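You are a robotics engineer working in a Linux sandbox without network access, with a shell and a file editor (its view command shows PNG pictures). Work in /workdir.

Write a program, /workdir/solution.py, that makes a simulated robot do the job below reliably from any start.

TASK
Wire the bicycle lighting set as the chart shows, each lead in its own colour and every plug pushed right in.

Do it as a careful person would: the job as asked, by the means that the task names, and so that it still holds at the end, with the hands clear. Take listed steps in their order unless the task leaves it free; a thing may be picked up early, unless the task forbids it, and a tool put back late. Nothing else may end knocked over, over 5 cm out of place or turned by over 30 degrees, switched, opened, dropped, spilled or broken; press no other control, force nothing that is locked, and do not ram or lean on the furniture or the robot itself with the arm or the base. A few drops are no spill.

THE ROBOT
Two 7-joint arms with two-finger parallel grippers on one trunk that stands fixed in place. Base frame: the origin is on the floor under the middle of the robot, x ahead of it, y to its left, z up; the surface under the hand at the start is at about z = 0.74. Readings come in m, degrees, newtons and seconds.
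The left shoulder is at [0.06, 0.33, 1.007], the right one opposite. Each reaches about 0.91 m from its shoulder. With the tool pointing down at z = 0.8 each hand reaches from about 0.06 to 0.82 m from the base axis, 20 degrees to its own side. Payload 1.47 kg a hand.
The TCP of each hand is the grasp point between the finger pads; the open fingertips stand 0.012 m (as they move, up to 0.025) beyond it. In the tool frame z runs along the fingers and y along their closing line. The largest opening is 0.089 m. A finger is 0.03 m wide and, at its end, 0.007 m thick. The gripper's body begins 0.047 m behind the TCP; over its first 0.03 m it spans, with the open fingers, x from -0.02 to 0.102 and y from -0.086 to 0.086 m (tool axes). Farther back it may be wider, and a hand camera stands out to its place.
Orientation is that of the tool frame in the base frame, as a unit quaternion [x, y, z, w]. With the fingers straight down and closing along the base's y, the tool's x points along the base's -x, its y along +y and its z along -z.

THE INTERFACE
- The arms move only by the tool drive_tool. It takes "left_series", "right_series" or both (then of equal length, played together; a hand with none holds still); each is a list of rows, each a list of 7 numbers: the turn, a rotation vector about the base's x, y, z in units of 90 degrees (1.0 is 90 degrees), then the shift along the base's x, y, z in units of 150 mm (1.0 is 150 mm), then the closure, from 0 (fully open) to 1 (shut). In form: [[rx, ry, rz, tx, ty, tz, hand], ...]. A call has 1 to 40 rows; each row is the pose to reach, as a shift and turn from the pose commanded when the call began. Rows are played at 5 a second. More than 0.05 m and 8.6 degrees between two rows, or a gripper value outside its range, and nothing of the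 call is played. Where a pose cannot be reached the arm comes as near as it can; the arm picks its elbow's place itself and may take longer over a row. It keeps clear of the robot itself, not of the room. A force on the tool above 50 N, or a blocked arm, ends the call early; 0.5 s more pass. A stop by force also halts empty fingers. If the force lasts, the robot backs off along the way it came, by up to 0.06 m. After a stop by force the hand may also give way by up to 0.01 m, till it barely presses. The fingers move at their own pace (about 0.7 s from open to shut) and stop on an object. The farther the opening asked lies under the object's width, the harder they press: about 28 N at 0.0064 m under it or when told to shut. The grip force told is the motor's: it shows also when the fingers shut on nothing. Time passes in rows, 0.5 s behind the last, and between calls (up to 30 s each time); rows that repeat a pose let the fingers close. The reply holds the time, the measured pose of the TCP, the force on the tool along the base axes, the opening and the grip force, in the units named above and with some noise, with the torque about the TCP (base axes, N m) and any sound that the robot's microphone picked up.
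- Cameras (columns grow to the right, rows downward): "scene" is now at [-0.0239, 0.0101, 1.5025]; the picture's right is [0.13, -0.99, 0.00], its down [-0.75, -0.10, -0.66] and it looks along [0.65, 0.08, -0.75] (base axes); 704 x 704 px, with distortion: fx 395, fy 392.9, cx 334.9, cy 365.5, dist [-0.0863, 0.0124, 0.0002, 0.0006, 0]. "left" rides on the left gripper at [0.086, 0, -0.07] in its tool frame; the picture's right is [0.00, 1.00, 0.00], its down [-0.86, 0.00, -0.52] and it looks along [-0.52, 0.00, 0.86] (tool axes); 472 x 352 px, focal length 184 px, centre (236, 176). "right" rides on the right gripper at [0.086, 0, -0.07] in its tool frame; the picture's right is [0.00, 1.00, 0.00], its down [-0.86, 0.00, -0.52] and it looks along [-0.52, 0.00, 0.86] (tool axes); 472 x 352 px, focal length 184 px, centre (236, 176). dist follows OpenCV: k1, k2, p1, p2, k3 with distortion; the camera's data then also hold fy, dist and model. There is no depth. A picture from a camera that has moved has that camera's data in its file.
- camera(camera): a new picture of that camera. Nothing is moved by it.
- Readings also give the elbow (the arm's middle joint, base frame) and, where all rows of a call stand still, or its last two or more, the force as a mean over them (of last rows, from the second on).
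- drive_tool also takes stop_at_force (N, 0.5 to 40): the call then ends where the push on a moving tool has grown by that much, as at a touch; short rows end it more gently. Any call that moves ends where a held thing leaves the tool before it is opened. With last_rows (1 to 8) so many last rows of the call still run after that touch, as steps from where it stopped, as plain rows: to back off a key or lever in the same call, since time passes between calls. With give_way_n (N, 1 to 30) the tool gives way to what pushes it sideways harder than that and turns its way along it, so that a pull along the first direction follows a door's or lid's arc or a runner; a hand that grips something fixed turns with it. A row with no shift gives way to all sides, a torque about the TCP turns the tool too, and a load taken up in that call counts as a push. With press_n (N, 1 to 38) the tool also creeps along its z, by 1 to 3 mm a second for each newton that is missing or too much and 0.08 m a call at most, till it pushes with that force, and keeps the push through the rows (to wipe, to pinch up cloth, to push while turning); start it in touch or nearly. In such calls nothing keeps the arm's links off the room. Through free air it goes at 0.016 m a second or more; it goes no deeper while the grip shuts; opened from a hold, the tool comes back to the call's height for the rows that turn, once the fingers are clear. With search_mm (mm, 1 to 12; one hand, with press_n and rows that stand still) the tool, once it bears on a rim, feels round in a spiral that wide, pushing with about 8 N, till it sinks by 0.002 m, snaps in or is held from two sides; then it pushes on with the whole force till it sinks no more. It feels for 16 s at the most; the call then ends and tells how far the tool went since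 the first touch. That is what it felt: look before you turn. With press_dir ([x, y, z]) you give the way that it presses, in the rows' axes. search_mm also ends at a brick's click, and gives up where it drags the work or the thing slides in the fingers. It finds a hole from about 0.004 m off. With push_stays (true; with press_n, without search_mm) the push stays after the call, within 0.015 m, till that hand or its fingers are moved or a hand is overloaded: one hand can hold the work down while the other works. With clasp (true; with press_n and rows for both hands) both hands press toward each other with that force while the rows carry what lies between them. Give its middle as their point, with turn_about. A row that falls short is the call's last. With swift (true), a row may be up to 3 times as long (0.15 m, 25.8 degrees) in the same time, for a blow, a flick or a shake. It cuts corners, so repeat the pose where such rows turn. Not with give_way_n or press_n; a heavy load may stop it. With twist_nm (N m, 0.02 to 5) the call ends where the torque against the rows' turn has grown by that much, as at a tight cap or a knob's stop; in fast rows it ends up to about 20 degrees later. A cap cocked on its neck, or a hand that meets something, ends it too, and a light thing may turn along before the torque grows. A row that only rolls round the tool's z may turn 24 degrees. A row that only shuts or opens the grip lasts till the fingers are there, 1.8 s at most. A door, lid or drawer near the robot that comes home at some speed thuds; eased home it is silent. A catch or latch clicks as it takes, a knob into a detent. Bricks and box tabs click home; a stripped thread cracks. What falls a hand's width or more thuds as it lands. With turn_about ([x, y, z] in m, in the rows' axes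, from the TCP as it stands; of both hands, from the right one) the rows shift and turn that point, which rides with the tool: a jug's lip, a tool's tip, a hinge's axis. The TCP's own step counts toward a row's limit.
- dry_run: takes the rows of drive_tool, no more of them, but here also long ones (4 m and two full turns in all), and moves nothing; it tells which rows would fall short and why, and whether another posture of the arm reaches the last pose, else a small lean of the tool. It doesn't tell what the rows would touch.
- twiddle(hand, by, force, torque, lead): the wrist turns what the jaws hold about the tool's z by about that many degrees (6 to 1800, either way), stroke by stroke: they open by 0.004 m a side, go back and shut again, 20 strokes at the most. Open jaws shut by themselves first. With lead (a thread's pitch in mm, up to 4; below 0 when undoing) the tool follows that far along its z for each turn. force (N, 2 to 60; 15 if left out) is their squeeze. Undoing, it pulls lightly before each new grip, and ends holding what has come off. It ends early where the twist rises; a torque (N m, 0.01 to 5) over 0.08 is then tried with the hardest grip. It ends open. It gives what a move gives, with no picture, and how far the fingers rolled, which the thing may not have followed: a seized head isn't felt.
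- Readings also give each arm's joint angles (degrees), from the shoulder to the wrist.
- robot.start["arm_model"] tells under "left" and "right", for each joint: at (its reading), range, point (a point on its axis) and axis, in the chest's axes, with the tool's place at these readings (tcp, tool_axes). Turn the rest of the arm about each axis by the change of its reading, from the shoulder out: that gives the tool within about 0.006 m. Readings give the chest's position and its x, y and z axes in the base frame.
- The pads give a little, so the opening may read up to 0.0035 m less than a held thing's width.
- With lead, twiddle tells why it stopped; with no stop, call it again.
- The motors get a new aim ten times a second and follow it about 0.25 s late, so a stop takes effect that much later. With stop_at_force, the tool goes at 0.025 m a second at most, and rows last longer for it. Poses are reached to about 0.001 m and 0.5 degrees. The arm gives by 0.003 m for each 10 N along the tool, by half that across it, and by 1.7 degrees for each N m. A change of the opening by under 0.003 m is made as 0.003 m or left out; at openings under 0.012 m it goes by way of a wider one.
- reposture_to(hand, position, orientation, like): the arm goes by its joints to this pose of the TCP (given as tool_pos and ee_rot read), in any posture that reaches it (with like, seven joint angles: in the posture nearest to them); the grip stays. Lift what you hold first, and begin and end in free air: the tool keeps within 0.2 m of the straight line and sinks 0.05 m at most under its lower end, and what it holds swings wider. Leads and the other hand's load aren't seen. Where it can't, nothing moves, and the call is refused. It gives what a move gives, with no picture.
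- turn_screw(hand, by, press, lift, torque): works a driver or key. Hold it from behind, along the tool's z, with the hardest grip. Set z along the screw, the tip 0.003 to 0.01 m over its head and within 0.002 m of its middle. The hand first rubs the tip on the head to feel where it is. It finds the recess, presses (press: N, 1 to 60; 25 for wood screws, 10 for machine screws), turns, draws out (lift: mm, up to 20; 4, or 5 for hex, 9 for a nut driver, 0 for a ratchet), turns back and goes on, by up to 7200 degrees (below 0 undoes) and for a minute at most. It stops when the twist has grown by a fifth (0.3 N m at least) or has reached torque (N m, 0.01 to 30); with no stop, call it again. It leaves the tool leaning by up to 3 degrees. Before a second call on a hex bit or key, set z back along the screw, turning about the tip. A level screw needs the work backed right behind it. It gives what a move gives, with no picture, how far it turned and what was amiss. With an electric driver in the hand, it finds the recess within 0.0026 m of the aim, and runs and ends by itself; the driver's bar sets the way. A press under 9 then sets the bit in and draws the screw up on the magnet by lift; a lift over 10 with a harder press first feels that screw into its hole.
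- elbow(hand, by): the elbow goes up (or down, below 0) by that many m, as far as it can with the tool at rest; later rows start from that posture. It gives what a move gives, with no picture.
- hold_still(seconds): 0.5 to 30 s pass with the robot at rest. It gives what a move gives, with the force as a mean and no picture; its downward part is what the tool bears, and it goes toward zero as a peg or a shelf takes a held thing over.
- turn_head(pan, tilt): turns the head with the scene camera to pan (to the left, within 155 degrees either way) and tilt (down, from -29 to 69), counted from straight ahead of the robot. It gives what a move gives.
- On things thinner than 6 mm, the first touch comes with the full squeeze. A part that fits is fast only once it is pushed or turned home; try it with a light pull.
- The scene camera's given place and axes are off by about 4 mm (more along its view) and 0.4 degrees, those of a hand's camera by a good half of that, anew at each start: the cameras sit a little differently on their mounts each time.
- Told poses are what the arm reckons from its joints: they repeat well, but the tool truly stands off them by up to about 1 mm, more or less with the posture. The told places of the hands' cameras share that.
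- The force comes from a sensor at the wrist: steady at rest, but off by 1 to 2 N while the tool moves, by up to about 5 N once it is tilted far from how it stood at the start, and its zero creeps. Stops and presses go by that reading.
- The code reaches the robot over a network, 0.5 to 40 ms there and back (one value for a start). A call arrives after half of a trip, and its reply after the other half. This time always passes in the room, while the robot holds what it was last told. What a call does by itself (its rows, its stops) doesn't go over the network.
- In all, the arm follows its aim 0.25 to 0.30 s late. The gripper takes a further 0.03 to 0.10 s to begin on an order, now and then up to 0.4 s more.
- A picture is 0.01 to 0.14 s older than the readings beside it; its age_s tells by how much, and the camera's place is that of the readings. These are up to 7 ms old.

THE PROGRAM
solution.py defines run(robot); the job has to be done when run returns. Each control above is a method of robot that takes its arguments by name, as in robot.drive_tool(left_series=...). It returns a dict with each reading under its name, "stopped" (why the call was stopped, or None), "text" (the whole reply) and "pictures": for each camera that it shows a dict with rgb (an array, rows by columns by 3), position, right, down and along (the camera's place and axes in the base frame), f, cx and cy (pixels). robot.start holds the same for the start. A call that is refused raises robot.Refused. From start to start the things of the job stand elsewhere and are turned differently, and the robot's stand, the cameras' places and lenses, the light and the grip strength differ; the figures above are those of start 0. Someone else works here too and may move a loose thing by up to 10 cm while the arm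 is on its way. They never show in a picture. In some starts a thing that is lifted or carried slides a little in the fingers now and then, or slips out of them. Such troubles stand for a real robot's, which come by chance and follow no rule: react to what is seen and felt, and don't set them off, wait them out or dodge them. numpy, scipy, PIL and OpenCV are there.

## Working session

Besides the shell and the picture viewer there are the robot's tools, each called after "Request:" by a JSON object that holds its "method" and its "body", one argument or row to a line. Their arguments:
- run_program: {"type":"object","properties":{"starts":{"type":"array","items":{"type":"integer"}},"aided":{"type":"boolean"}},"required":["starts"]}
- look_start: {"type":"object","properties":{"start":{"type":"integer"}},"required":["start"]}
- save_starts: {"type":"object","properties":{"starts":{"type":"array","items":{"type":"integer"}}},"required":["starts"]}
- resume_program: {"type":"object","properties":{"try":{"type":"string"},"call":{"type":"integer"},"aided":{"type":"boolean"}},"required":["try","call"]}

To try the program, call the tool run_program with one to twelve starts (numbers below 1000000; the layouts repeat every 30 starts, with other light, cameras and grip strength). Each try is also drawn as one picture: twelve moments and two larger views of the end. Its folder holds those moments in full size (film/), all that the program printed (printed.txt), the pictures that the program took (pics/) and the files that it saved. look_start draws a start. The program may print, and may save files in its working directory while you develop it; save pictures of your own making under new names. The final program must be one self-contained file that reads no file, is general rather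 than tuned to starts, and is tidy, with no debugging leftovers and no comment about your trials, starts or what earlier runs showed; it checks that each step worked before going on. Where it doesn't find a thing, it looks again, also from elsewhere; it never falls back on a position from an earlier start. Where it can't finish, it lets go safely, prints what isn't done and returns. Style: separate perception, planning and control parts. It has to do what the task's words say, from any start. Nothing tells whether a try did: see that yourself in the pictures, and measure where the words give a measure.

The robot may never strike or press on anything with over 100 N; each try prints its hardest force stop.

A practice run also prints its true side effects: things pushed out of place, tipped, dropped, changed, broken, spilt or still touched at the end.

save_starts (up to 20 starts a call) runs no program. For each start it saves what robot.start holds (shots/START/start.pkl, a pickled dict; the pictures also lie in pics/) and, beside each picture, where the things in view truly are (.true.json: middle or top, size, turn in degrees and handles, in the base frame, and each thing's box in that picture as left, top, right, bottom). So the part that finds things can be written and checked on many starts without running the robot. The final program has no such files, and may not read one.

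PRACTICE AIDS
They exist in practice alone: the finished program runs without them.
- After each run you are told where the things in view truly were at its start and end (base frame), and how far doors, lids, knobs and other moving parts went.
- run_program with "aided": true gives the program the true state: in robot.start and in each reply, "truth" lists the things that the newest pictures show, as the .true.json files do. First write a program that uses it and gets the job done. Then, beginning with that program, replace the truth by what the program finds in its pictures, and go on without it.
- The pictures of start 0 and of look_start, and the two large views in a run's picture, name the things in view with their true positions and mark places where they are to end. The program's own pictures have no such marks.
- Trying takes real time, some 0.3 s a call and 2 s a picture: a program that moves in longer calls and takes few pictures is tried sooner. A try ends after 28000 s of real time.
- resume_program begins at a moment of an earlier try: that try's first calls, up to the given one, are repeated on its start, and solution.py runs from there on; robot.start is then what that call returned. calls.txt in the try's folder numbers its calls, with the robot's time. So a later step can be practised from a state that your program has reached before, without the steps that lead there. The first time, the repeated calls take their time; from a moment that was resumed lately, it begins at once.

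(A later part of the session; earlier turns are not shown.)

Request:
{"method": "run_program", "body": {
  "starts": [9,15,16,17,18,19,20,21,23,24,25,26],
  "aided": true
}}

```text
start 9: the program ran to its end; ended at 830 s after 399 calls; force stops 0; side effects: none; picture: runs/012_start9/film.png
truly, at the start (base frame, m): red lead middle [0.425, -0.076, 0.743]; red plug middle [0.521, 0.009, 0.746], turned -64.0 degrees; red plug middle [0.55, -0.05, 0.746], turned -64.0 degrees; green lead middle [0.449, -0.377, 0.743]; green plug middle [0.576, -0.354, 0.746], turned -95.0 degrees; green plug middle [0.57, -0.42, 0.746], turned -95.0 degrees; white lead middle [0.39, 0.311, 0.743]; white plug middle [0.515, 0.339, 0.746], turned -92.0 degrees; white plug middle [0.513, 0.273, 0.746], turned -92.0 degrees; yellow lead middle [0.495, -0.009, 0.747]; yellow plug middle [0.615, -0.045, 0.746], turned -119.0 degrees; yellow plug middle [0.583, -0.103, 0.746], turned -119.0 degrees; blue lead middle [0.473, 0.117, 0.743]; blue plug middle [0.589, 0.171, 0.746], turned -80.0 degrees; blue plug middle [0.6, 0.106, 0.746], turned -80.0 degrees; orange lead middle [0.413, -0.216, 0.743]
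truly, at the end (base frame, m): red lead middle [0.479, 0.219, 0.75]; red plug middle [0.645, 0.3, 0.78], turned -90.0 degrees; red plug middle [0.482, 0.032, 0.746], turned -164.0 degrees; green lead middle [0.449, -0.377, 0.743]; green plug middle [0.576, -0.354, 0.746], turned -94.0 degrees; green plug middle [0.57, -0.42, 0.746], turned -95.0 degrees; white lead middle [0.52, 0.069, 0.764]; white plug middle [0.642, 0.11, 0.779], turned -90.0 degrees; white plug middle [0.644, 0.002, 0.78], turned -92.0 degrees; yellow lead middle [0.524, -0.153, 0.761]; yellow plug middle [0.645, -0.101, 0.78], turned -90.0 degrees; yellow plug middle [0.645, -0.21, 0.78], turned -90.0 degrees; blue lead middle [0.531, -0.187, 0.765]; blue plug middle [0.644, -0.067, 0.781], turned -90.0 degrees; blue plug middle [0.645, -0.305, 0.78], turned -91.0 degrees; orange lead middle [0.537, -0.268, 0.758]
3 setbacks; ["#330 trying again: the fingers can't get at the red plug", "#348 trying again: the right hand didn't get through (stoppe", '#365 trying again: the right hand is caught'] ['#399 not done: red, green'] calls 399 real 1328 sim 830.4

start 15: the program ran to its end; ended at 1205 s after 611 calls; force stops 0; side effects: none; picture: runs/012_start15/film.png
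truly, at the start (base frame, m): red lead middle [0.485, -0.136, 0.743]; red plug middle [0.606, -0.103, 0.746], turned -89.0 degrees; red plug middle [0.611, -0.168, 0.746], turned -98.0 degrees; green lead middle [0.397, -0.373, 0.741]; green plug middle [0.522, -0.401, 0.746], turned -117.0 degrees; green plug middle [0.492, -0.459, 0.746], turned -117.0 degrees; white lead middle [0.498, 0.244, 0.743]; white plug middle [0.613, 0.299, 0.746], turned -77.0 degrees; white plug middle [0.627, 0.234, 0.746], turned -80.0 degrees; yellow lead middle [0.512, -0.159, 0.744]; yellow plug middle [0.639, -0.136, 0.746], turned -93.0 degrees; yellow plug middle [0.633, -0.202, 0.746], turned -93.0 degrees; blue lead middle [0.483, 0.111, 0.743]; blue plug middle [0.606, 0.134, 0.746], turned -93.0 degrees; blue plug middle [0.608, 0.069, 0.746], turned -99.0 degrees; orange lead middle [0.523, -0.326, 0.743]
truly, at the end (base frame, m): red lead middle [0.587, 0.117, 0.759]; red plug middle [0.695, 0.25, 0.78], turned -90.0 degrees; red plug middle [0.695, -0.015, 0.78], turned -90.0 degrees; green lead middle [0.582, 0.037, 0.761]; green plug middle [0.695, 0.155, 0.78], turned -90.0 degrees; green plug middle [0.695, -0.083, 0.78], turned -90.0 degrees; white lead middle [0.574, 0.001, 0.757]; white plug middle [0.695, 0.06, 0.78], turned -90.0 degrees; white plug middle [0.695, -0.049, 0.779], turned -90.0 degrees; yellow lead middle [0.573, -0.21, 0.757]; yellow plug middle [0.695, -0.151, 0.78], turned -90.0 degrees; yellow plug middle [0.695, -0.26, 0.779], turned -90.0 degrees; blue lead middle [0.582, -0.236, 0.76]; blue plug middle [0.695, -0.117, 0.78], turned -90.0 degrees; blue plug middle [0.695, -0.355, 0.78], turned -91.0 degrees; orange lead middle [0.587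, -0.317, 0.761]
5 setbacks; ["#567 trying again: the left hand didn't get through (None)", "#588 trying again: the left hand didn't get through (None)", "#609 trying again: the left hand didn't get through (None)"] ['#611 all leads are in'] calls 611 real 1788 sim 1205.0

start 16: the program ran to its end; ended at 3585 s after 1966 calls; force stops 0; side effects: none; picture: runs/012_start16/film.png
truly, at the start (base frame, m): red lead middle [0.509, 0.021, 0.744]; red plug middle [0.631, 0.058, 0.746], turned -86.0 degrees; red plug middle [0.636, -0.008, 0.746], turned -90.0 degrees; green lead middle [0.459, -0.385, 0.743]; green plug middle [0.558, -0.304, 0.746], turned -66.0 degrees; green plug middle [0.585, -0.364, 0.746], turned -66.0 degrees; white lead middle [0.409, 0.366, 0.742]; white plug middle [0.535, 0.394, 0.746], turned -92.0 degrees; white plug middle [0.532, 0.328, 0.746], turned -92.0 degrees; yellow lead middle [0.527, -0.151, 0.746]; yellow plug middle [0.635, -0.085, 0.746], turned -70.0 degrees; yellow plug middle [0.658, -0.147, 0.746], turned -70.0 degrees; blue lead middle [0.498, 0.117, 0.744]; blue plug middle [0.594, 0.203, 0.746], turned -62.0 degrees; blue plug middle [0.623, 0.144, 0.746], turned -65.0 degrees; orange lead middle [0.451, -0.142, 0.743]
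truly, at the end (base frame, m): red lead middle [0.588, 0.22, 0.761]; red plug middle [0.695, 0.085, 0.78], turned 90.0 degrees; red plug middle [0.695, 0.35, 0.78], turned 90.0 degrees; green lead middle [0.582, 0.14, 0.762]; green plug middle [0.695, 0.255, 0.78], turned -90.0 degrees; green plug middle [0.695, 0.017, 0.78], turned -90.0 degrees; white lead middle [0.573, 0.108, 0.757]; white plug middle [0.695, 0.16, 0.78], turned -90.0 degrees; white plug middle [0.695, 0.051, 0.78], turned -90.0 degrees; yellow lead middle [0.572, -0.103, 0.761]; yellow plug middle [0.694, -0.05, 0.779], turned -91.0 degrees; yellow plug middle [0.695, -0.16, 0.779], turned -90.0 degrees; blue lead middle [0.581, -0.136, 0.76]; blue plug middle [0.694, -0.017, 0.779], turned -90.0 degrees; blue plug middle [0.695, -0.255, 0.779], turned -90.0 degrees; orange lead middle [0.585, -0.211, 0.76]
55 setbacks; ["#1801 trying again: the right hand didn't get through (stopp", "#1821 trying again: the right hand didn't get through (stopp", "#1841 trying again: the right hand didn't get through (stopp"] ['#1966 all leads are in'] calls 1966 real 4600 sim 3584.5

start 17: the program ran to its end; ended at 1265 s after 620 calls; force stops 0; side effects: none; picture: runs/012_start17/film.png
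truly, at the start (base frame, m): red lead middle [0.494, 0.136, 0.744]; red plug middle [0.617, 0.172, 0.746], turned -88.0 degrees; red plug middle [0.62, 0.106, 0.746], turned -88.0 degrees; green lead middle [0.352, -0.224, 0.742]; green plug middle [0.477, -0.19, 0.746], turned -93.0 degrees; green plug middle [0.474, -0.258, 0.746], turned -89.0 degrees; white lead middle [0.407, 0.34, 0.743]; white plug middle [0.513, 0.413, 0.746], turned -70.0 degrees; white plug middle [0.535, 0.35, 0.746], turned -70.0 degrees; yellow lead middle [0.426, -0.023, 0.743]; yellow plug middle [0.544, 0.028, 0.746], turned -82.0 degrees; yellow plug middle [0.554, -0.037, 0.746], turned -82.0 degrees; blue lead middle [0.403, 0.172, 0.743]; blue plug middle [0.526, 0.207, 0.746], turned -89.0 degrees; blue plug middle [0.527, 0.141, 0.746], turned -89.0 degrees; orange lead middle [0.425, -0.137, 0.743]
truly, at the end (base frame, m): red lead middle [0.537, 0.268, 0.758]; red plug middle [0.645, 0.4, 0.78], turned -89.0 degrees; red plug middle [0.645, 0.135, 0.78], turned -90.0 degrees; green lead middle [0.533, 0.188, 0.758]; green plug middle [0.645, 0.305, 0.78], turned -89.0 degrees; green plug middle [0.645, 0.067, 0.78], turned -91.0 degrees; white lead middle [0.523, 0.16, 0.759]; white plug middle [0.645, 0.21, 0.779], turned -90.0 degrees; white plug middle [0.645, 0.101, 0.78], turned -90.0 degrees; yellow lead middle [0.526, -0.074, 0.756]; yellow plug middle [0.645, -0.001, 0.78], turned -90.0 degrees; yellow plug middle [0.645, -0.11, 0.78], turned -90.0 degrees; blue lead middle [0.532, -0.085, 0.761]; blue plug middle [0.645, 0.033, 0.78], turned -90.0 degrees; blue plug middle [0.645, -0.205, 0.78], turned -90.0 degrees; orange lead middle [0.537, -0.168, 0.76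]
1 setbacks; ["#531 trying again: the fingers can't get at the white plug"] ['#620 all leads are in'] calls 620 real 1870 sim 1265.1

start 18: the program ran to its end; ended at 1287 s after 600 calls; force stops 0; side effects: none; picture: runs/012_start18/film.png
truly, at the start (base frame, m): red lead middle [0.402, 0.037, 0.744]; red plug middle [0.492, 0.121, 0.746], turned -69.0 degrees; red plug middle [0.535, 0.059, 0.746], turned -63.0 degrees; green lead middle [0.428, -0.331, 0.743]; green plug middle [0.556, -0.333, 0.746], turned -105.0 degrees; green plug middle [0.539, -0.396, 0.746], turned -105.0 degrees; white lead middle [0.345, 0.423, 0.743]; white plug middle [0.473, 0.427, 0.746], turned -103.0 degrees; white plug middle [0.458, 0.362, 0.746], turned -103.0 degrees; yellow lead middle [0.379, 0.012, 0.743]; yellow plug middle [0.505, -0.017, 0.747], turned -108.0 degrees; yellow plug middle [0.473, -0.074, 0.746], turned -116.0 degrees; blue lead middle [0.35, 0.247, 0.743]; blue plug middle [0.462, 0.309, 0.746], turned -76.0 degrees; blue plug middle [0.478, 0.245, 0.746], turned -76.0 degrees; orange lead middle [0.351, -0.222, 0.743]
truly, at the end (base frame, m): red lead middle [0.49, 0.25, 0.765]; red plug middle [0.594, 0.4, 0.78], turned -89.0 degrees; red plug middle [0.594, 0.135, 0.78], turned -90.0 degrees; green lead middle [0.483, 0.189, 0.759]; green plug middle [0.595, 0.305, 0.78], turned -90.0 degrees; green plug middle [0.595, 0.067, 0.78], turned -90.0 degrees; white lead middle [0.497, 0.168, 0.767]; white plug middle [0.595, 0.21, 0.78], turned 90.0 degrees; white plug middle [0.595, 0.101, 0.78], turned -91.0 degrees; yellow lead middle [0.474, -0.066, 0.756]; yellow plug middle [0.595, -0.001, 0.78], turned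 -90.0 degrees; yellow plug middle [0.595, -0.11, 0.78], turned -90.0 degrees; blue lead middle [0.482, -0.085, 0.76]; blue plug middle [0.595, 0.033, 0.78], turned -90.0 degrees; blue plug middle [0.594, -0.205, 0.779], turned -90.0 degrees; orange lead middle [0.487, -0.169, 0.759]
4 setbacks; ["#404 trying again: the left arm can't carry the red plug tha", "#412 trying again: the left arm can't carry the red plug tha", "#503 trying again: the left hand didn't get through (None)"] ['#600 all leads are in'] calls 600 real 1939 sim 1287.2

start 19: the program ran to its end; ended at 952 s after 469 calls; force stops 0; side effects: none; picture: runs/012_start19/film.png
truly, at the start (base frame, m): red lead middle [0.383, 0.083, 0.743]; red plug middle [0.488, 0.157, 0.746], turned -70.0 degrees; red plug middle [0.51, 0.095, 0.746], turned -70.0 degrees; green lead middle [0.332, -0.264, 0.743]; green plug middle [0.43, -0.182, 0.747], turned -64.0 degrees; green plug middle [0.458, -0.242, 0.747], turned -65.0 degrees; white lead middle [0.36, 0.369, 0.744]; white plug middle [0.461, 0.446, 0.746], turned -67.0 degrees; white plug middle [0.487, 0.386, 0.746], turned -69.0 degrees; yellow lead middle [0.391, -0.114, 0.743]; yellow plug middle [0.487, -0.03, 0.746], turned -61.0 degrees; yellow plug middle [0.518, -0.088, 0.746], turned -66.0 degrees; blue lead middle [0.447, 0.319, 0.743]; blue plug middle [0.568, 0.357, 0.746], turned -90.0 degrees; blue plug middle [0.572, 0.291, 0.746], turned -88.0 degrees; orange lead middle [0.432, -0.211, 0.744]
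truly, at the end (base frame, m): red lead middle [0.488, 0.268, 0.756]; red plug middle [0.595, 0.4, 0.78], turned -89.0 degrees; red plug middle [0.595, 0.135, 0.78], turned -90.0 degrees; green lead middle [0.508, 0.152, 0.765]; green plug middle [0.595, 0.067, 0.779], turned -90.0 degrees; green plug middle [0.595, 0.305, 0.78], turned -90.0 degrees; white lead middle [0.473, 0.153, 0.759]; white plug middle [0.595, 0.21, 0.78], turned -90.0 degrees; white plug middle [0.595, 0.101, 0.78], turned -90.0 degrees; yellow lead middle [0.474, -0.061, 0.758]; yellow plug middle [0.595, -0.001, 0.78], turned -90.0 degrees; yellow plug middle [0.595, -0.11, 0.78], turned -90.0 degrees; blue lead middle [0.482, -0.088, 0.761]; blue plug middle [0.595, 0.033, 0.779], turned -90.0 degrees; blue plug middle [0.595, -0.205, 0.78], turned -90.0 degrees; orange lead middle [0.487, -0.169, 0.758]
0 setbacks; [] ['#469 all leads are in'] calls 469 real 1449 sim 952.2

start 20: the program ran to its end; ended at 1469 s after 720 calls; force stops 0; side effects: none; picture: runs/012_start20/film.png
truly, at the start (base frame, m): red lead middle [0.46, 0.073, 0.744]; red plug middle [0.581, 0.12, 0.746], turned -84.0 degrees; red plug middle [0.587, 0.054, 0.747], turned -84.0 degrees; green lead middle [0.535, -0.302, 0.743]; green plug middle [0.663, -0.293, 0.746], turned -101.0 degrees; green plug middle [0.65, -0.358, 0.746], turned -101.0 degrees; white lead middle [0.427, 0.434, 0.743]; white plug middle [0.552, 0.408, 0.746], turned -117.0 degrees; white plug middle [0.523, 0.349, 0.746], turned -117.0 degrees; yellow lead middle [0.484, -0.002, 0.744]; yellow plug middle [0.612, -0.013, 0.746], turned -108.0 degrees; yellow plug middle [0.59, -0.076, 0.746], turned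 -107.0 degrees; blue lead middle [0.501, 0.288, 0.743]; blue plug middle [0.629, 0.28, 0.746], turned -108.0 degrees; blue plug middle [0.608, 0.218, 0.746], turned -108.0 degrees; orange lead middle [0.378, -0.11, 0.738]
truly, at the end (base frame, m): red lead middle [0.587, 0.268, 0.76]; red plug middle [0.695, 0.4, 0.78], turned -90.0 degrees; red plug middle [0.694, 0.135, 0.781], turned -90.0 degrees; green lead middle [0.584, 0.196, 0.761]; green plug middle [0.695, 0.305, 0.78], turned -90.0 degrees; green plug middle [0.695, 0.067, 0.78], turned -90.0 degrees; white lead middle [0.574, 0.159, 0.756]; white plug middle [0.695, 0.21, 0.78], turned -90.0 degrees; white plug middle [0.695, 0.101, 0.779], turned -90.0 degrees; yellow lead middle [0.574, -0.064, 0.758]; yellow plug middle [0.694, -0.001, 0.78], turned -90.0 degrees; yellow plug middle [0.695, -0.11, 0.78], turned -90.0 degrees; blue lead middle [0.582, -0.088, 0.762]; blue plug middle [0.695, 0.033, 0.78], turned -90.0 degrees; blue plug middle [0.695, -0.205, 0.78], turned -90.0 degrees; orange lead middle [0.587, -0.168, 0.758]
1 setbacks; ["#219 trying again: the fingers can't get at the blue plug"] ['#720 all leads are in'] calls 720 real 2167 sim 1469.4

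start 21: the program ran to its end; ended at 1508 s after 746 calls; force stops 0; side effects: none; picture: runs/012_start21/film.png
truly, at the start (base frame, m): red lead middle [0.485, 0.027, 0.743]; red plug middle [0.613, 0.043, 0.746], turned -98.0 degrees; red plug middle [0.604, -0.022, 0.746], turned -98.0 degrees; green lead middle [0.381, -0.23, 0.743]; green plug middle [0.497, -0.175, 0.746], turned -80.0 degrees; green plug middle [0.509, -0.24, 0.746], turned -80.0 degrees; white lead middle [0.492, 0.446, 0.743]; white plug middle [0.618, 0.473, 0.746], turned -93.0 degrees; white plug middle [0.615, 0.407, 0.746], turned -93.0 degrees; yellow lead middle [0.417, 0.013, 0.744]; yellow plug middle [0.546, 0.018, 0.746], turned -102.0 degrees; yellow plug middle [0.531, -0.046, 0.746], turned -103.0 degrees; blue lead middle [0.471, 0.19, 0.743]; blue plug middle [0.588, 0.244, 0.746], turned -80.0 degrees; blue plug middle [0.599, 0.179, 0.746], turned -80.0 degrees; orange lead middle [0.485, -0.185, 0.744]
truly, at the end (base frame, m): red lead middle [0.538, 0.276, 0.76]; red plug middle [0.645, 0.4, 0.78], turned -90.0 degrees; red plug middle [0.645, 0.135, 0.78], turned -90.0 degrees; green lead middle [0.532, 0.185, 0.76]; green plug middle [0.645, 0.305, 0.78], turned -90.0 degrees; green plug middle [0.645, 0.067, 0.78], turned -90.0 degrees; white lead middle [0.524, 0.164, 0.756]; white plug middle [0.645, 0.21, 0.78], turned -90.0 degrees; white plug middle [0.645, 0.101, 0.779], turned -90.0 degrees; yellow lead middle [0.524, -0.063, 0.756]; yellow plug middle [0.645, -0.001, 0.78], turned -90.0 degrees; yellow plug middle [0.645, -0.11, 0.78], turned -90.0 degrees; blue lead middle [0.532, -0.085, 0.761]; blue plug middle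 [0.644, 0.033, 0.779], turned -90.0 degrees; blue plug middle [0.645, -0.205, 0.78], turned -90.0 degrees; orange lead middle [0.536, -0.167, 0.759]
1 setbacks; ["#636 trying again: the fingers can't get at the red plug"] ['#746 all leads are in'] calls 746 real 2330 sim 1508.2

start 23: the program ran to its end; ended at 1042 s after 500 calls; force stops 0; side effects: none; picture: runs/012_start23/film.png
truly, at the start (base frame, m): red lead middle [0.501, 0.026, 0.744]; red plug middle [0.618, 0.08, 0.746], turned -79.0 degrees; red plug middle [0.629, 0.014, 0.746], turned -81.0 degrees; green lead middle [0.44, -0.414, 0.743]; green plug middle [0.558, -0.363, 0.746], turned -81.0 degrees; green plug middle [0.567, -0.428, 0.746], turned -81.0 degrees; white lead middle [0.426, 0.377, 0.743]; white plug middle [0.55, 0.346, 0.746], turned -119.0 degrees; white plug middle [0.518, 0.288, 0.746], turned -119.0 degrees; yellow lead middle [0.509, -0.179, 0.743]; yellow plug middle [0.613, -0.104, 0.746], turned -69.0 degrees; yellow plug middle [0.636, -0.165, 0.746], turned -69.0 degrees; blue lead middle [0.459, 0.122, 0.744]; blue plug middle [0.571, 0.19, 0.746], turned -74.0 degrees; blue plug middle [0.583, 0.125, 0.746], turned -76.0 degrees; orange lead middle [0.449, -0.254, 0.744]
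truly, at the end (base frame, m): red lead middle [0.587, 0.168, 0.758]; red plug middle [0.695, 0.3, 0.78], turned -90.0 degrees; red plug middle [0.695, 0.035, 0.78], turned -90.0 degrees; green lead middle [0.582, 0.088, 0.762]; green plug middle [0.695, 0.205, 0.78], turned -90.0 degrees; green plug middle [0.695, -0.033, 0.78], turned -91.0 degrees; white lead middle [0.573, 0.059, 0.758]; white plug middle [0.695, 0.11, 0.78], turned -90.0 degrees; white plug middle [0.695, 0.001, 0.78], turned -90.0 degrees; yellow lead middle [0.574, -0.168, 0.757]; yellow plug middle [0.695, -0.101, 0.78], turned -90.0 degrees; yellow plug middle [0.695, -0.21, 0.78], turned -90.0 degrees; blue lead middle [0.582, -0.185, 0.761]; blue plug middle [0.695, -0.067, 0.78], turned -90.0 degrees; blue plug middle [0.695, -0.305, 0.779], turned -90.0 degrees; orange lead middle [0.587, -0.268, 0.758]
0 setbacks; [] ['#500 all leads are in'] calls 500 real 1527 sim 1041.6

start 24: the program ran to its end; ended at 1045 s after 508 calls; force stops 0; side effects: none; picture: runs/012_start24/film.png
truly, at the start (base frame, m): red lead middle [0.495, 0.068, 0.743]; red plug middle [0.621, 0.092, 0.746], turned -94.0 degrees; red plug middle [0.616, 0.026, 0.746], turned -94.0 degrees; green lead middle [0.343, -0.402, 0.741]; green plug middle [0.468, -0.372, 0.746], turned -91.0 degrees; green plug middle [0.466, -0.438, 0.746], turned -91.0 degrees; white lead middle [0.492, 0.202, 0.743]; white plug middle [0.616, 0.232, 0.746], turned -91.0 degrees; white plug middle [0.615, 0.166, 0.746], turned -92.0 degrees; yellow lead middle [0.397, -0.069, 0.743]; yellow plug middle [0.524, -0.055, 0.746], turned -99.0 degrees; yellow plug middle [0.514, -0.12, 0.746], turned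 -99.0 degrees; blue lead middle [0.425, 0.114, 0.745]; blue plug middle [0.548, 0.153, 0.747], turned -87.0 degrees; blue plug middle [0.549, 0.087, 0.746], turned -87.0 degrees; orange lead middle [0.479, -0.116, 0.744]
truly, at the end (base frame, m): red lead middle [0.537, 0.168, 0.758]; red plug middle [0.645, 0.3, 0.78], turned -90.0 degrees; red plug middle [0.645, 0.035, 0.78], turned -90.0 degrees; green lead middle [0.533, 0.082, 0.764]; green plug middle [0.644, -0.033, 0.779], turned 44.0 degrees; green plug middle [0.645, 0.205, 0.78], turned -90.0 degrees; white lead middle [0.523, 0.059, 0.758]; white plug middle [0.645, 0.11, 0.78], turned -90.0 degrees; white plug middle [0.645, 0.001, 0.78], turned -90.0 degrees; yellow lead middle [0.524, -0.164, 0.757]; yellow plug middle [0.645, -0.101, 0.78], turned -90.0 degrees; yellow plug middle [0.645, -0.21, 0.779], turned -90.0 degrees; blue lead middle [0.532, -0.185, 0.762]; blue plug middle [0.645, -0.067, 0.78], turned -89.0 degrees; blue plug middle [0.645, -0.305, 0.78], turned -90.0 degrees; orange lead middle [0.537, -0.268, 0.758]
0 setbacks; [] ['#508 all leads are in'] calls 508 real 1563 sim 1044.8

start 25: the program ran to its end; ended at 1083 s after 516 calls; force stops 0; side effects: none; picture: runs/012_start25/film.png
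truly, at the start (base frame, m): red lead middle [0.457, -0.065, 0.743]; red plug middle [0.552, 0.022, 0.746], turned -63.0 degrees; red plug middle [0.582, -0.037, 0.746], turned -63.0 degrees; green lead middle [0.439, -0.429, 0.743]; green plug middle [0.556, -0.377, 0.746], turned -81.0 degrees; green plug middle [0.566, -0.442, 0.746], turned -81.0 degrees; white lead middle [0.348, 0.227, 0.741]; white plug middle [0.475, 0.245, 0.746], turned -97.0 degrees; white plug middle [0.467, 0.18, 0.746], turned -97.0 degrees; yellow lead middle [0.489, -0.211, 0.743]; yellow plug middle [0.592, -0.135, 0.746], turned -70.0 degrees; yellow plug middle [0.618, -0.196, 0.746], turned -68.0 degrees; blue lead middle [0.48, 0.139, 0.745]; blue plug middle [0.603, 0.171, 0.746], turned -88.0 degrees; blue plug middle [0.606, 0.105, 0.746], turned -88.0 degrees; orange lead middle [0.493, -0.205, 0.746]
truly, at the end (base frame, m): red lead middle [0.537, 0.167, 0.758]; red plug middle [0.645, 0.3, 0.779], turned -90.0 degrees; red plug middle [0.645, 0.035, 0.779], turned -90.0 degrees; green lead middle [0.532, 0.087, 0.761]; green plug middle [0.645, 0.205, 0.779], turned -90.0 degrees; green plug middle [0.645, -0.033, 0.78], turned -90.0 degrees; white lead middle [0.523, 0.057, 0.757]; white plug middle [0.645, 0.11, 0.78], turned -90.0 degrees; white plug middle [0.645, 0.001, 0.78], turned -90.0 degrees; yellow lead middle [0.523, -0.157, 0.758]; yellow plug middle [0.645, -0.101, 0.78], turned -90.0 degrees; yellow plug middle [0.645, -0.21, 0.78], turned -90.0 degrees; blue lead middle [0.531, -0.186, 0.762]; blue plug middle [0.645, -0.067, 0.78], turned -90.0 degrees; blue plug middle [0.645, -0.305, 0.78], turned -90.0 degrees; orange lead middle [0.537,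 -0.266, 0.757]
1 setbacks; ["#42 trying again: the fingers can't get at the orange plug"] ['#516 all leads are in'] calls 516 real 1670 sim 1082.7

start 26: the program ran to its end; ended at 1169 s after 591 calls; force stops 0; side effects: none; picture: runs/012_start26/film.png
truly, at the start (base frame, m): red lead middle [0.535, 0.092, 0.747]; red plug middle [0.66, 0.123, 0.746], turned -91.0 degrees; red plug middle [0.658, 0.057, 0.746], turned -91.0 degrees; green lead middle [0.483, -0.305, 0.744]; green plug middle [0.611, -0.299, 0.746], turned -101.0 degrees; green plug middle [0.598, -0.364, 0.746], turned -101.0 degrees; white lead middle [0.45, 0.23, 0.744]; white plug middle [0.567, 0.282, 0.746], turned -80.0 degrees; white plug middle [0.578, 0.217, 0.746], turned -81.0 degrees; yellow lead middle [0.542, -0.101, 0.743]; yellow plug middle [0.668, -0.077, 0.746], turned -94.0 degrees; yellow plug middle [0.663, -0.143, 0.746], turned -94.0 degrees; blue lead middle [0.44, 0.131, 0.743]; blue plug middle [0.567, 0.138, 0.746], turned -103.0 degrees; blue plug middle [0.555, 0.073, 0.746], turned -101.0 degrees; orange lead middle [0.447, -0.246, 0.743]
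truly, at the end (base frame, m): red lead middle [0.587, 0.219, 0.759]; red plug middle [0.694, 0.35, 0.78], turned -89.0 degrees; red plug middle [0.694, 0.085, 0.779], turned -90.0 degrees; green lead middle [0.582, 0.137, 0.762]; green plug middle [0.695, 0.255, 0.78], turned -89.0 degrees; green plug middle [0.695, 0.017, 0.78], turned -91.0 degrees; white lead middle [0.573, 0.103, 0.757]; white plug middle [0.695, 0.16, 0.78], turned -90.0 degrees; white plug middle [0.695, 0.051, 0.78], turned -90.0 degrees; yellow lead middle [0.574, -0.107, 0.756]; yellow plug middle [0.695, -0.051, 0.78], turned -90.0 degrees; yellow plug middle [0.695, -0.16, 0.78], turned -90.0 degrees; blue lead middle [0.583, -0.131, 0.76]; blue plug middle [0.694, -0.017, 0.779], turned -89.0 degrees; blue plug middle [0.695, -0.255, 0.78], turned -90.0 degrees; orange lead middle [0.587, -0.216, 0.759]
0 setbacks; [] ['#591 all leads are in'] calls 591 real 1755 sim 1168.6
```

```bash
cd /workdir; python lg.py 012_9 | cut -c1-330 | tail -8; sed -n '/#330 /,$p' runs/012_start9/dbg.txt | grep -v "^survey\|^order" | cut -c1-190 | head -100
```

```text
S162 S(blue left1/20 (390,107,742 y-87) end (318,44,773 y-92) 
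S183 W(blue, right0/58, (516,11,746 y1), 10  True short [-0.4 -0.9 -0.2] => blue plug is in
S210 W(blue, left0/20, (494,30,746 y81), 6  True short [-0.2 -0.2  0.5] => blue plug is in
S238 W(white, left0/72, (512,275,746 y-0), 4  True short [-0.2 -0.6  0.3] => white plug is in
S265 W(white, left0/20, (519,321,746 y75), 2  True short [ 0.3 -0.4  0.3] => white plug is in
S293 W(red, left0/58, (518,-35,746 y7), 0 H True short [ 0.4 -0.5  0.1] => red plug is in
S321 W(red, right0/20, (509,-21,746 y-75), 3 CHL => the fingers can't get at the red plug
S333 S(red right0/20 (487,47,744 y-64) end (367,197,773 y-49)  => the right hand didn't get through (stopped in => the right hand is caught => stopped: the right hand is caught => stopped: the right hand is caught [F#398 32.6, -2.1, -24.0] => not done: red, green
  #330 cam right
measure_plug [[V325, V328, V330], red, (510.7,-24.0,746.5 y-77.0 p0.0)] -> (510.8,-24.2,746.5 y-77.2 p0.0) TRUTH err [ 1.1 -0.5  0.5] yaw -77.0 tilt 90 z 0.746
surroundings [[V325, V328, V330], red, (510.0,-20.7,746.5 y-77.2 p0.0), 0.0065] -> Surroundings(True, True, True) 
>>> trying again: the fingers can't get at the red plug
let_go []
  #331 t662 drive r  p [468.5, -42.6, 930.5] F [0.1, 0.2, -0.3] w 21.8 J [18, 10, 20, 111, -60]  
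  #332 t664 repos r {'like': [-75, -7, 40, 123, 5, 63, -153]} p [439.7, -600.6, 960.3] F [0.1, 0.2, -0.2] w 21.8 J [-68, -5, 32, 124, -150]  
  #333 cam scene
shift [, Shift(red right0/20 (487.3,47.5,744.9 y-64.5 p0.0) end (367.3,197.5,773.0 y-49.4 p0.0))]
  #334 t668 drive r  p [440.1, -600.1, 960.1] F [0.2, 0.5, -0.1] w 14.8 J [-67, -5, 32, 124, -150]  
  #335 t670 repos r {'like': [19, 21, 20, 100, -8, 61, -74]} p [511.0, -1.8, 930.2] F [0.0, -0.2, 0.1] w 14.8 J [18, 20, 21, 99, -74]  
  #336 t672 drive r  p [510.9, -2.3, 849.4] F [0.0, -0.1, 0.0] w 14.8 J [19, 25, 20, 105, -72]  
  #337 cam right
  #338 dry []
  #339 t674 drive r  p [534.4, 53.0, 824.9] F [0.5, 0.0, 0.0] w 14.8 J [28, 38, 16, 89, -64]  
  #340 cam right
  #341 t675 drive r  p [453.3, 14.4, 825.3] F [0.7, -0.2, -0.2] w 14.8 J [26, 23, 19, 113, -60]  
  #342 cam right
measure_cord [[V337, V340, V342], red, (487.3,47.5,744.9 y-64.5 p0.0)] -> (488.2,48.0,743.0 y-64.5 p0.0) 
surroundings [[V337, V340, V342], red, (488.2,48.0,743.0 y-64.5 p0.0), 0.002] -> Surroundings(False, False, False) 
  #343 t677 drive r  p [488.3, 48.6, 816.4] F [0.1, -0.2, 0.0] w 14.8 J [24, 31, 20, 102, -65]  
  #344 t678 drive r  p [487.8, 47.9, 785.4] F [0.2, 0.0, 0.2] w 14.8 J [25, 34, 19, 103, -64]  
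  #345 t679 drive r  p [487.9, 47.9, 785.7] F [0.2, 0.1, 0.0] w 14.8 J [25, 34, 19, 103, -64]  
  #346 t682 drive r {'stop_': 3.5} p [488.8, 48.1, 764.6] F [0.4, -0.8, 1.7] w 14.8 J [25, 37, 18, 103, -64]  
reach_down [right, (488.2,48.0,764.0 y-64.5 p0.0), 0.015, None] -> 0.0006 
  #347 t683 drive r  p [488.4, 48.4, 764.2] F [-0.7, 0.3, 1.6] w 3.5 J [25, 37, 18, 103, -64]  
  #348 t687 drive r {'stop_': 3} p [447.4, 98.7, 805.5] F [2.4, 0.0, -0.3] w 3.5 J [29, 33, 21, 101, -62]  stopped in row 4 (right hand): the force on the tool changed by as much as was aske
>>> trying again: the right hand didn't get through (stopped in row 4 (right hand): the force on the tool changed by as much as was asked; the commanded pose now lies on the row's line, as f
let_go []
  #349 t690 drive r {'stop_': 4} p [448.2, 97.8, 773.5] F [3.8, -0.3, 0.3] w 3.5 J [30, 37, 20, 101, -62]  
  #350 t691 drive r  p [446.7, 98.9, 772.6] F [2.3, -0.5, 0.4] w 21.5 J [30, 37, 20, 101, -61]  
  #351 t694 drive r {'stop_': 4} p [449.9, 96.9, 834.1] F [3.2, -0.5, -0.8] w 21.5 J [28, 31, 22, 100, -63]  stopped in row 4 (right hand): the force on the tool changed by as much as was as
  #352 t698 drive r {'stop_': 4} p [447.1, 98.7, 776.6] F [4.3, -0.4, 0.5] w 21.8 J [30, 37, 21, 101, -62]  
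  #353 t699 drive r  p [446.6, 98.3, 776.9] F [3.7, -0.5, 0.6] w 35.5 J [30, 37, 21, 102, -62]  
  #354 t702 drive r {'stop_': 4} p [448.0, 96.3, 838.1] F [4.4, -0.6, -1.2] w 35.1 J [28, 30, 23, 100, -63]  stopped in row 4 (right hand): the force on the tool changed by as much as was as
  #355 t706 drive r {'stop_': 4} p [446.8, 99.9, 777.1] F [3.1, -0.5, 0.6] w 35.5 J [30, 37, 21, 101, -62]  
  #356 t707 drive r  p [446.8, 99.9, 777.1] F [3.1, -0.2, 0.3] w 35.5 J [30, 37, 21, 101, -62]  
  #357 t711 drive r {'stop_': 6} p [451.9, 96.3, 852.5] F [4.0, -0.8, -1.1] w 35.1 J [28, 30, 24, 99, -63]  stopped in row 5 (right hand): the force on the tool changed by as much as was ask
  #358 t715 drive r {'stop_': 4} p [447.5, 98.3, 777.3] F [3.4, -0.7, 0.8] w 35.1 J [29, 37, 21, 102, -61]  
  #359 t716 drive r  p [447.5, 98.3, 777.3] F [3.4, -0.4, 1.2] w 35.1 J [29, 37, 21, 102, -61]  
  #360 t720 drive r {'stop_': 10} p [454.5, 93.2, 860.7] F [4.9, -0.4, 0.0] w 35.1 J [27, 29, 24, 98, -63]  stopped in row 5 (right hand): the force on the tool changed by as much as was ask
  #361 t724 drive r {'stop_': 4} p [447.9, 98.4, 777.8] F [3.5, -0.6, 0.5] w 35.1 J [29, 37, 22, 102, -61]  
  #362 t725 drive r  p [447.9, 98.3, 777.8] F [3.5, -0.8, 0.5] w 35.1 J [29, 37, 22, 102, -61]  
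  #363 t730 drive r {'stop_': 15} p [457.6, 90.8, 872.6] F [5.5, -0.3, -3.2] w 35.1 J [27, 28, 24, 97, -63]  stopped in row 6 (right hand): the force on the tool changed by as much as was as
  #364 t735 drive r {'stop_': 4} p [447.7, 99.6, 779.0] F [3.3, -0.4, 0.5] w 35.1 J [28, 37, 22, 101, -61]  
  #365 t736 drive r  p [447.7, 99.6, 779.0] F [3.4, -0.5, 0.6] w 35.1 J [28, 37, 22, 101, -61]  
>>> trying again: the right hand is caught
let_go []
  #366 t737 drive r  p [445.9, 100.3, 778.9] F [1.8, -0.3, 0.1] w 21.5 J [28, 37, 22, 101, -61]  
  #367 t741 drive r {'stop_': 4} p [448.8, 98.8, 835.9] F [4.0, -0.3, -0.7] w 21.8 J [27, 31, 25, 100, -63]  stopped in row 4 (right hand): the force on the tool changed by as much as was as
  #368 t744 drive r {'stop_': 4} p [445.8, 100.2, 782.0] F [3.2, -0.6, 0.3] w 21.5 J [28, 37, 23, 101, -61]  
  #369 t745 drive r  p [445.8, 100.6, 782.0] F [2.6, -0.9, 0.1] w 35.1 J [28, 37, 23, 101, -60]  
  #370 t748 drive r {'stop_': 4} p [448.4, 98.6, 838.4] F [4.3, -0.6, -1.2] w 35.1 J [27, 31, 25, 100, -62]  stopped in row 4 (right hand): the force on the tool changed by as much as was as
  #371 t751 drive r {'stop_': 4} p [445.6, 101.2, 782.2] F [3.1, -0.9, 0.5] w 35.1 J [28, 36, 23, 101, -60]  
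  #372 t752 drive r  p [445.6, 101.2, 782.2] F [2.8, -0.8, 0.4] w 35.1 J [28, 36, 23, 101, -60]  
  #373 t756 drive r {'stop_': 6} p [450.2, 98.6, 844.8] F [3.9, -0.2, -1.0] w 35.1 J [27, 31, 25, 99, -62]  stopped in row 4 (right hand): the force on the tool changed by as much as was ask
  #374 t759 drive r {'stop_': 4} p [447.2, 100.0, 782.2] F [2.9, -0.7, 0.2] w 35.1 J [28, 37, 23, 101, -60]  
  #375 t760 drive r  p [447.2, 100.0, 782.2] F [2.8, -0.5, 0.5] w 35.1 J [28, 37, 23, 101, -60]  
  #376 t764 drive r {'stop_': 10} p [455.0, 94.2, 861.1] F [4.5, -0.1, -1.9] w 35.1 J [26, 30, 25, 98, -62]  stopped in row 5 (right hand): the force on the tool changed by as much as was as
  #377 t768 drive r {'stop_': 4} p [446.6, 100.7, 782.6] F [3.8, -0.5, 0.4] w 35.1 J [28, 37, 24, 101, -60]  
  #378 t769 drive r  p [446.6, 100.7, 782.6] F [3.8, -1.0, 0.4] w 35.1 J [28, 37, 24, 101, -60]  
  #379 t774 drive r {'stop_': 15} p [457.1, 92.4, 872.8] F [5.5, -0.8, -2.7] w 35.1 J [26, 29, 26, 97, -62]  stopped in row 6 (right hand): the force on the tool changed by as much as was as
  #380 t779 drive r {'stop_': 4} p [446.8, 101.2, 784.9] F [3.6, -1.0, 0.5] w 35.1 J [27, 36, 24, 101, -60]  
  #381 t780 drive r  p [446.7, 101.2, 784.9] F [3.7, -0.6, 0.8] w 35.1 J [27, 36, 24, 102, -60]  
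>>> stopped: the right hand is caught
let_go []
  #382 t786 drive r  p [445.7, 101.5, 784.6] F [1.4, -0.1, 0.0] w 21.8 J [27, 36, 24, 101, -61]  
  #383 t788 drive r {'stop_': 4} p [447.8, 100.7, 833.0] F [3.9, -0.5, -0.7] w 22.2 J [26, 32, 26, 100, -62]  stopped in row 3 (right hand): the force on the tool changed by as much as was a
  #384 t791 drive r {'stop_': 4} p [445.0, 101.7, 787.9] F [3.3, -0.4, 0.3] w 22.2 J [27, 36, 24, 101, -61]  
  #385 t793 drive r  p [445.0, 101.5, 787.5] F [3.1, -0.5, 0.3] w 32.0 J [27, 36, 25, 101, -61]  
  #386 t796 drive r {'stop_': 4} p [447.5, 100.5, 833.0] F [4.3, -1.0, -0.7] w 32.4 J [26, 32, 26, 100, -62]  stopped in row 3 (right hand): the force on the tool changed by as much as was a
  #387 t798 drive r {'stop_': 4} p [444.8, 102.7, 789.0] F [3.1, -0.5, 0.1] w 32.0 J [27, 36, 25, 101, -61]  
  #388 t799 drive r  p [444.8, 102.7, 789.0] F [3.1, -0.7, 0.2] w 32.0 J [27, 36, 25, 101, -61]  
  #389 t802 drive r {'stop_': 6} p [450.2, 99.7, 844.5] F [3.8, -0.5, -1.3] w 32.4 J [25, 31, 26, 99, -62]  stopped in row 4 (right hand): the force on the tool changed by as much as was ask
  #390 t806 drive r {'stop_': 4} p [445.6, 101.4, 787.9] F [2.8, -0.4, 0.4] w 32.0 J [27, 36, 25, 101, -60]  
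  #391 t807 drive r  p [445.5, 101.4, 788.0] F [2.9, -0.4, 0.3] w 32.0 J [27, 36, 25, 101, -60]  
  #392 t810 drive r {'stop_': 10} p [453.7, 96.4, 858.7] F [4.2, -0.4, -1.4] w 32.4 J [25, 30, 27, 98, -62]  stopped in row 5 (right hand): the force on the tool changed by as much as was as
  #393 t814 drive r {'stop_': 4} p [446.2, 101.6, 788.5] F [3.7, -0.5, 0.2] w 32.0 J [26, 36, 25, 101, -61]  
  #394 t815 drive r  p [446.2, 101.6, 788.4] F [3.6, -0.6, 0.3] w 32.4 J [26, 36, 25, 101, -61]  
  #395 t820 drive r {'stop_': 15} p [457.0, 93.6, 877.1] F [5.6, -0.5, -2.7] w 32.0 J [24, 29, 27, 97, -62]  stopped in row 6 (right hand): the force on the tool changed by as much as was as
  #396 t825 drive r {'stop_': 4} p [445.2, 102.7, 790.5] F [3.4, -0.4, 0.6] w 32.0 J [26, 36, 25, 101, -60]  
  #397 t826 drive r  p [445.2, 102.7, 790.5] F [3.0, -0.2, 0.5] w 32.0 J [26, 36, 25, 101, -60]  
>>> stopped: the right hand is caught
  #398 t828 drive r  p [463.3, 88.2, 914.4] F [32.6, -2.1, -24.0] w 31.6 J [24, 27, 28, 93, -63]  
  #399 t830 repos r {'like': [-75, -7, 40, 123, 5, 63, -153]} p [439.3, -600.2, 959.8] F [0.4, 0.1, 0.1] w 35.1 J [-70, -4, 35, 124, -150]  
>>> not done: red, green
```

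```bash
cd /workdir; python lg.py 012_16 | cut -c1-200 | awk 'NR<=42 || NR>66'
```

```text
 => chart: 1 - red - DYNAMO => chart: 2 - white - SPEEDOMETER => chart: 3 - green - BATTERY => chart: 4 - blue - HORN => chart: 5 - yellow - FRONT LAMP => chart: 6 - orange - REAR LAMP
S33 S(yellow right0/20 (449,-152,742 y-87) end (436,-200,773 y-120) 
S54 W(yellow, right0/58, (640,-179,746 y6), 7  True short [0.9 1.2 0.1] False short [-2.4  1.   1.9] => yellow plug is in
S101 W(yellow, right0/20, (617,-268,746 y-34), 9  True short [2.  0.9 0.9] False short [-2.4  0.9  1.9] => yellow plug is in
S150 S(orange right0/20 (378,-106,742 y-120) end (430,-235,773 y-91) 
S171 W(orange, right0/40, (623,-192,746 y-2), 8  True short [0.9 1.  0.5] False short [-2.5  0.9  1.7] False short [-2.4  0.9  1.9] => orange plug is in
S243 W(orange, right0/72, (634,-260,746 y-28), 11  True short [4.3 1.3 0.4] False short [-0.1  1.2  1.9] False short [-0.   1.2  1. ] => the orange plug didn't stay in
S309 S(orange right0/20 (609,-327,742 y-33) end (504,-192,773 y-52)  => the right hand didn't get through (stopped in
S329 S(orange right0/20 (629,-331,742 y-29) end (524,-181,773 y-51)  => the right hand didn't get through (stopped in
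S349 S(orange right0/20 (630,-329,742 y-31) end (525,-179,773 y-52)  => the right hand didn't get through (stopped in
S369 S(orange right0/20 (630,-330,742 y-30) end (525,-180,773 y-52)  => the right hand didn't get through (stopped in
S389 S(orange right0/20 (630,-329,742 y-28) end (525,-179,773 y-49)  => the right hand didn't get through (stopped in
S409 S(orange right0/20 (630,-328,742 y-27) end (525,-178,773 y-48)  => the right hand didn't get through (stopped in
S429 S(orange right1/20 (605,-312,742 y147) end (500,-162,773 y128)  => the right hand didn't get through (stopped in
S449 S(blue right0/20 (425,91,742 y-86) end (420,-20,773 y-185) 
S470 S(orange right0/20 (628,-327,742 y-27) end (523,-297,773 y-25)  => the right hand didn't get through (stopped in
S490 S(orange right0/20 (629,-327,742 y-30) end (524,-282,773 y-30)  => the right hand didn't get through (stopped in
S510 W(blue, right0/20, (509,-196,746 y-72), 6 L True short [2.1 0.6 1.2] False short [-2.4  0.6  1.7] => blue plug is in
S560 W(blue, right0/40, (433,-223,746 y-96), 10  False short [13.8 -1.  -1.3] => the blue plug didn't go in
S588 W(blue, right0/40, (457,-245,746 y-92), 10  True short [4.3 0.9 0.5] False short [-1.4  1.4  1.2] => blue plug is in
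S633 S(red right0/20 (619,-203,742 y-102) end (439,-105,773 y-148) 
S654 S(red left0/20 (424,-105,742 y-6) end (426,184,773 y53) 
S675 W(red, left0/72, (614,229,746 y18), 0  True short [-1.5  0.9  0.3] => red plug is in
S701 P(red, left1/-40, (624,111,746 y-54), (630,189,746 y-19) 
S722 P(red, left1/-40, (632,188,746 y-34), (630,219,746 y-19) 
S743 W(red, left0/72, (634,217,746 y-27), 3  True short [ 0.   0.7 -0.1] => red plug is in
S771 W(white, left0/72, (534,324,746 y0), 4  True short [-1.8  0.6  1.3] => white plug is in
S800 W(white, left0/20, (543,362,746 y81), 2  True short [-0.1  0.6  0.1] => white plug is in
S827 S(green right1/20 (416,-442,742 y155) end (456,-189,773 y216) 
S848 W(green, left0/40, (443,-18,746 y73), 1  True short [-0.9  0.5 -0.1] => green plug is in
S876 W(green, right0/20, (564,14,746 y-44), 5  True short [1.5 0.6 0.5] => green plug is in
S904 S(orange right0/20 (629,-330,742 y-27) end (524,-300,773 y-24)  => the right hand didn't get through (stopped in
S924 S(orange right0/20 (608,-316,742 y-33) end (503,-241,773 y-39)  => the right hand didn't get through (stopped in
S944 S(orange right0/20 (584,-298,742 y-44) end (479,-208,773 y-52)  => the right hand didn't get through (stopped in
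S967 S(orange right0/20 (608,-317,742 y-34) end (503,-242,773 y-41)  => the right hand didn't get through (stopped in
S987 S(orange right0/20 (562,-277,742 y-48) end (457,-127,773 y-61)  => the right hand didn't get through (stopped in
S1007 S(orange right1/20 (586,-296,742 y139) end (481,-206,773 y132)  => the right hand didn't get through (stopped in
S1027 S(orange right0/20 (586,-297,742 y-42) end (481,-207,773 y-49)  => the right hand didn't get through (stopped in
S1050 S(orange right0/20 (631,-329,742 y-29) end (526,-299,773 y-27)  => the right hand didn't get through (stopped in
S1070 S(orange right0/20 (609,-316,742 y-34) end (504,-256,773 y-38)  => the right hand didn't get through (stopped in
S1090 S(orange right1/20 (586,-298,742 y141) end (481,-208,773 y134)  => the right hand didn't get through (stopped in
S1110 S(orange right1/20 (609,-316,742 y142) end (504,-256,773 y139)  => the right hand didn't get through (stopped in
S1663 S(orange right0/20 (631,-328,742 y-29) end (526,-298,773 y-26)  => the right hand didn't get through (stopped in
S1683 S(orange right1/20 (587,-296,742 y139) end (482,-206,773 y132)  => the right hand didn't get through (stopped in
S1703 S(orange right0/20 (631,-328,742 y-31) end (526,-298,773 y-29)  => the right hand didn't get through (stopped in
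S1723 S(orange right0/20 (587,-297,742 y-43) end (482,-207,773 y-50)  => the right hand didn't get through (stopped in
S1746 S(orange right0/20 (631,-327,742 y-29) end (526,-297,773 y-26)  => the right hand didn't get through (stopped in
S1766 S(orange right1/20 (587,-297,742 y136) end (482,-207,773 y129)  => the right hand didn't get through (stopped in
S1786 S(orange right0/20 (586,-297,742 y-42) end (481,-207,773 y-49)  => the right hand didn't get through (stopped in
S1806 S(orange right0/20 (631,-328,742 y-30) end (526,-283,773 y-30)  => the right hand didn't get through (stopped in
S1826 S(orange right0/20 (609,-316,742 y-34) end (504,-256,773 y-38)  => the right hand didn't get through (stopped in
S1846 inspect [] False short [-2.5  0.2  1. ] False short [-2.6  0.6  1. ] False short [-2.8  0.7  1.7] False short [-1.7  1.   1.2] => all leads are in
```

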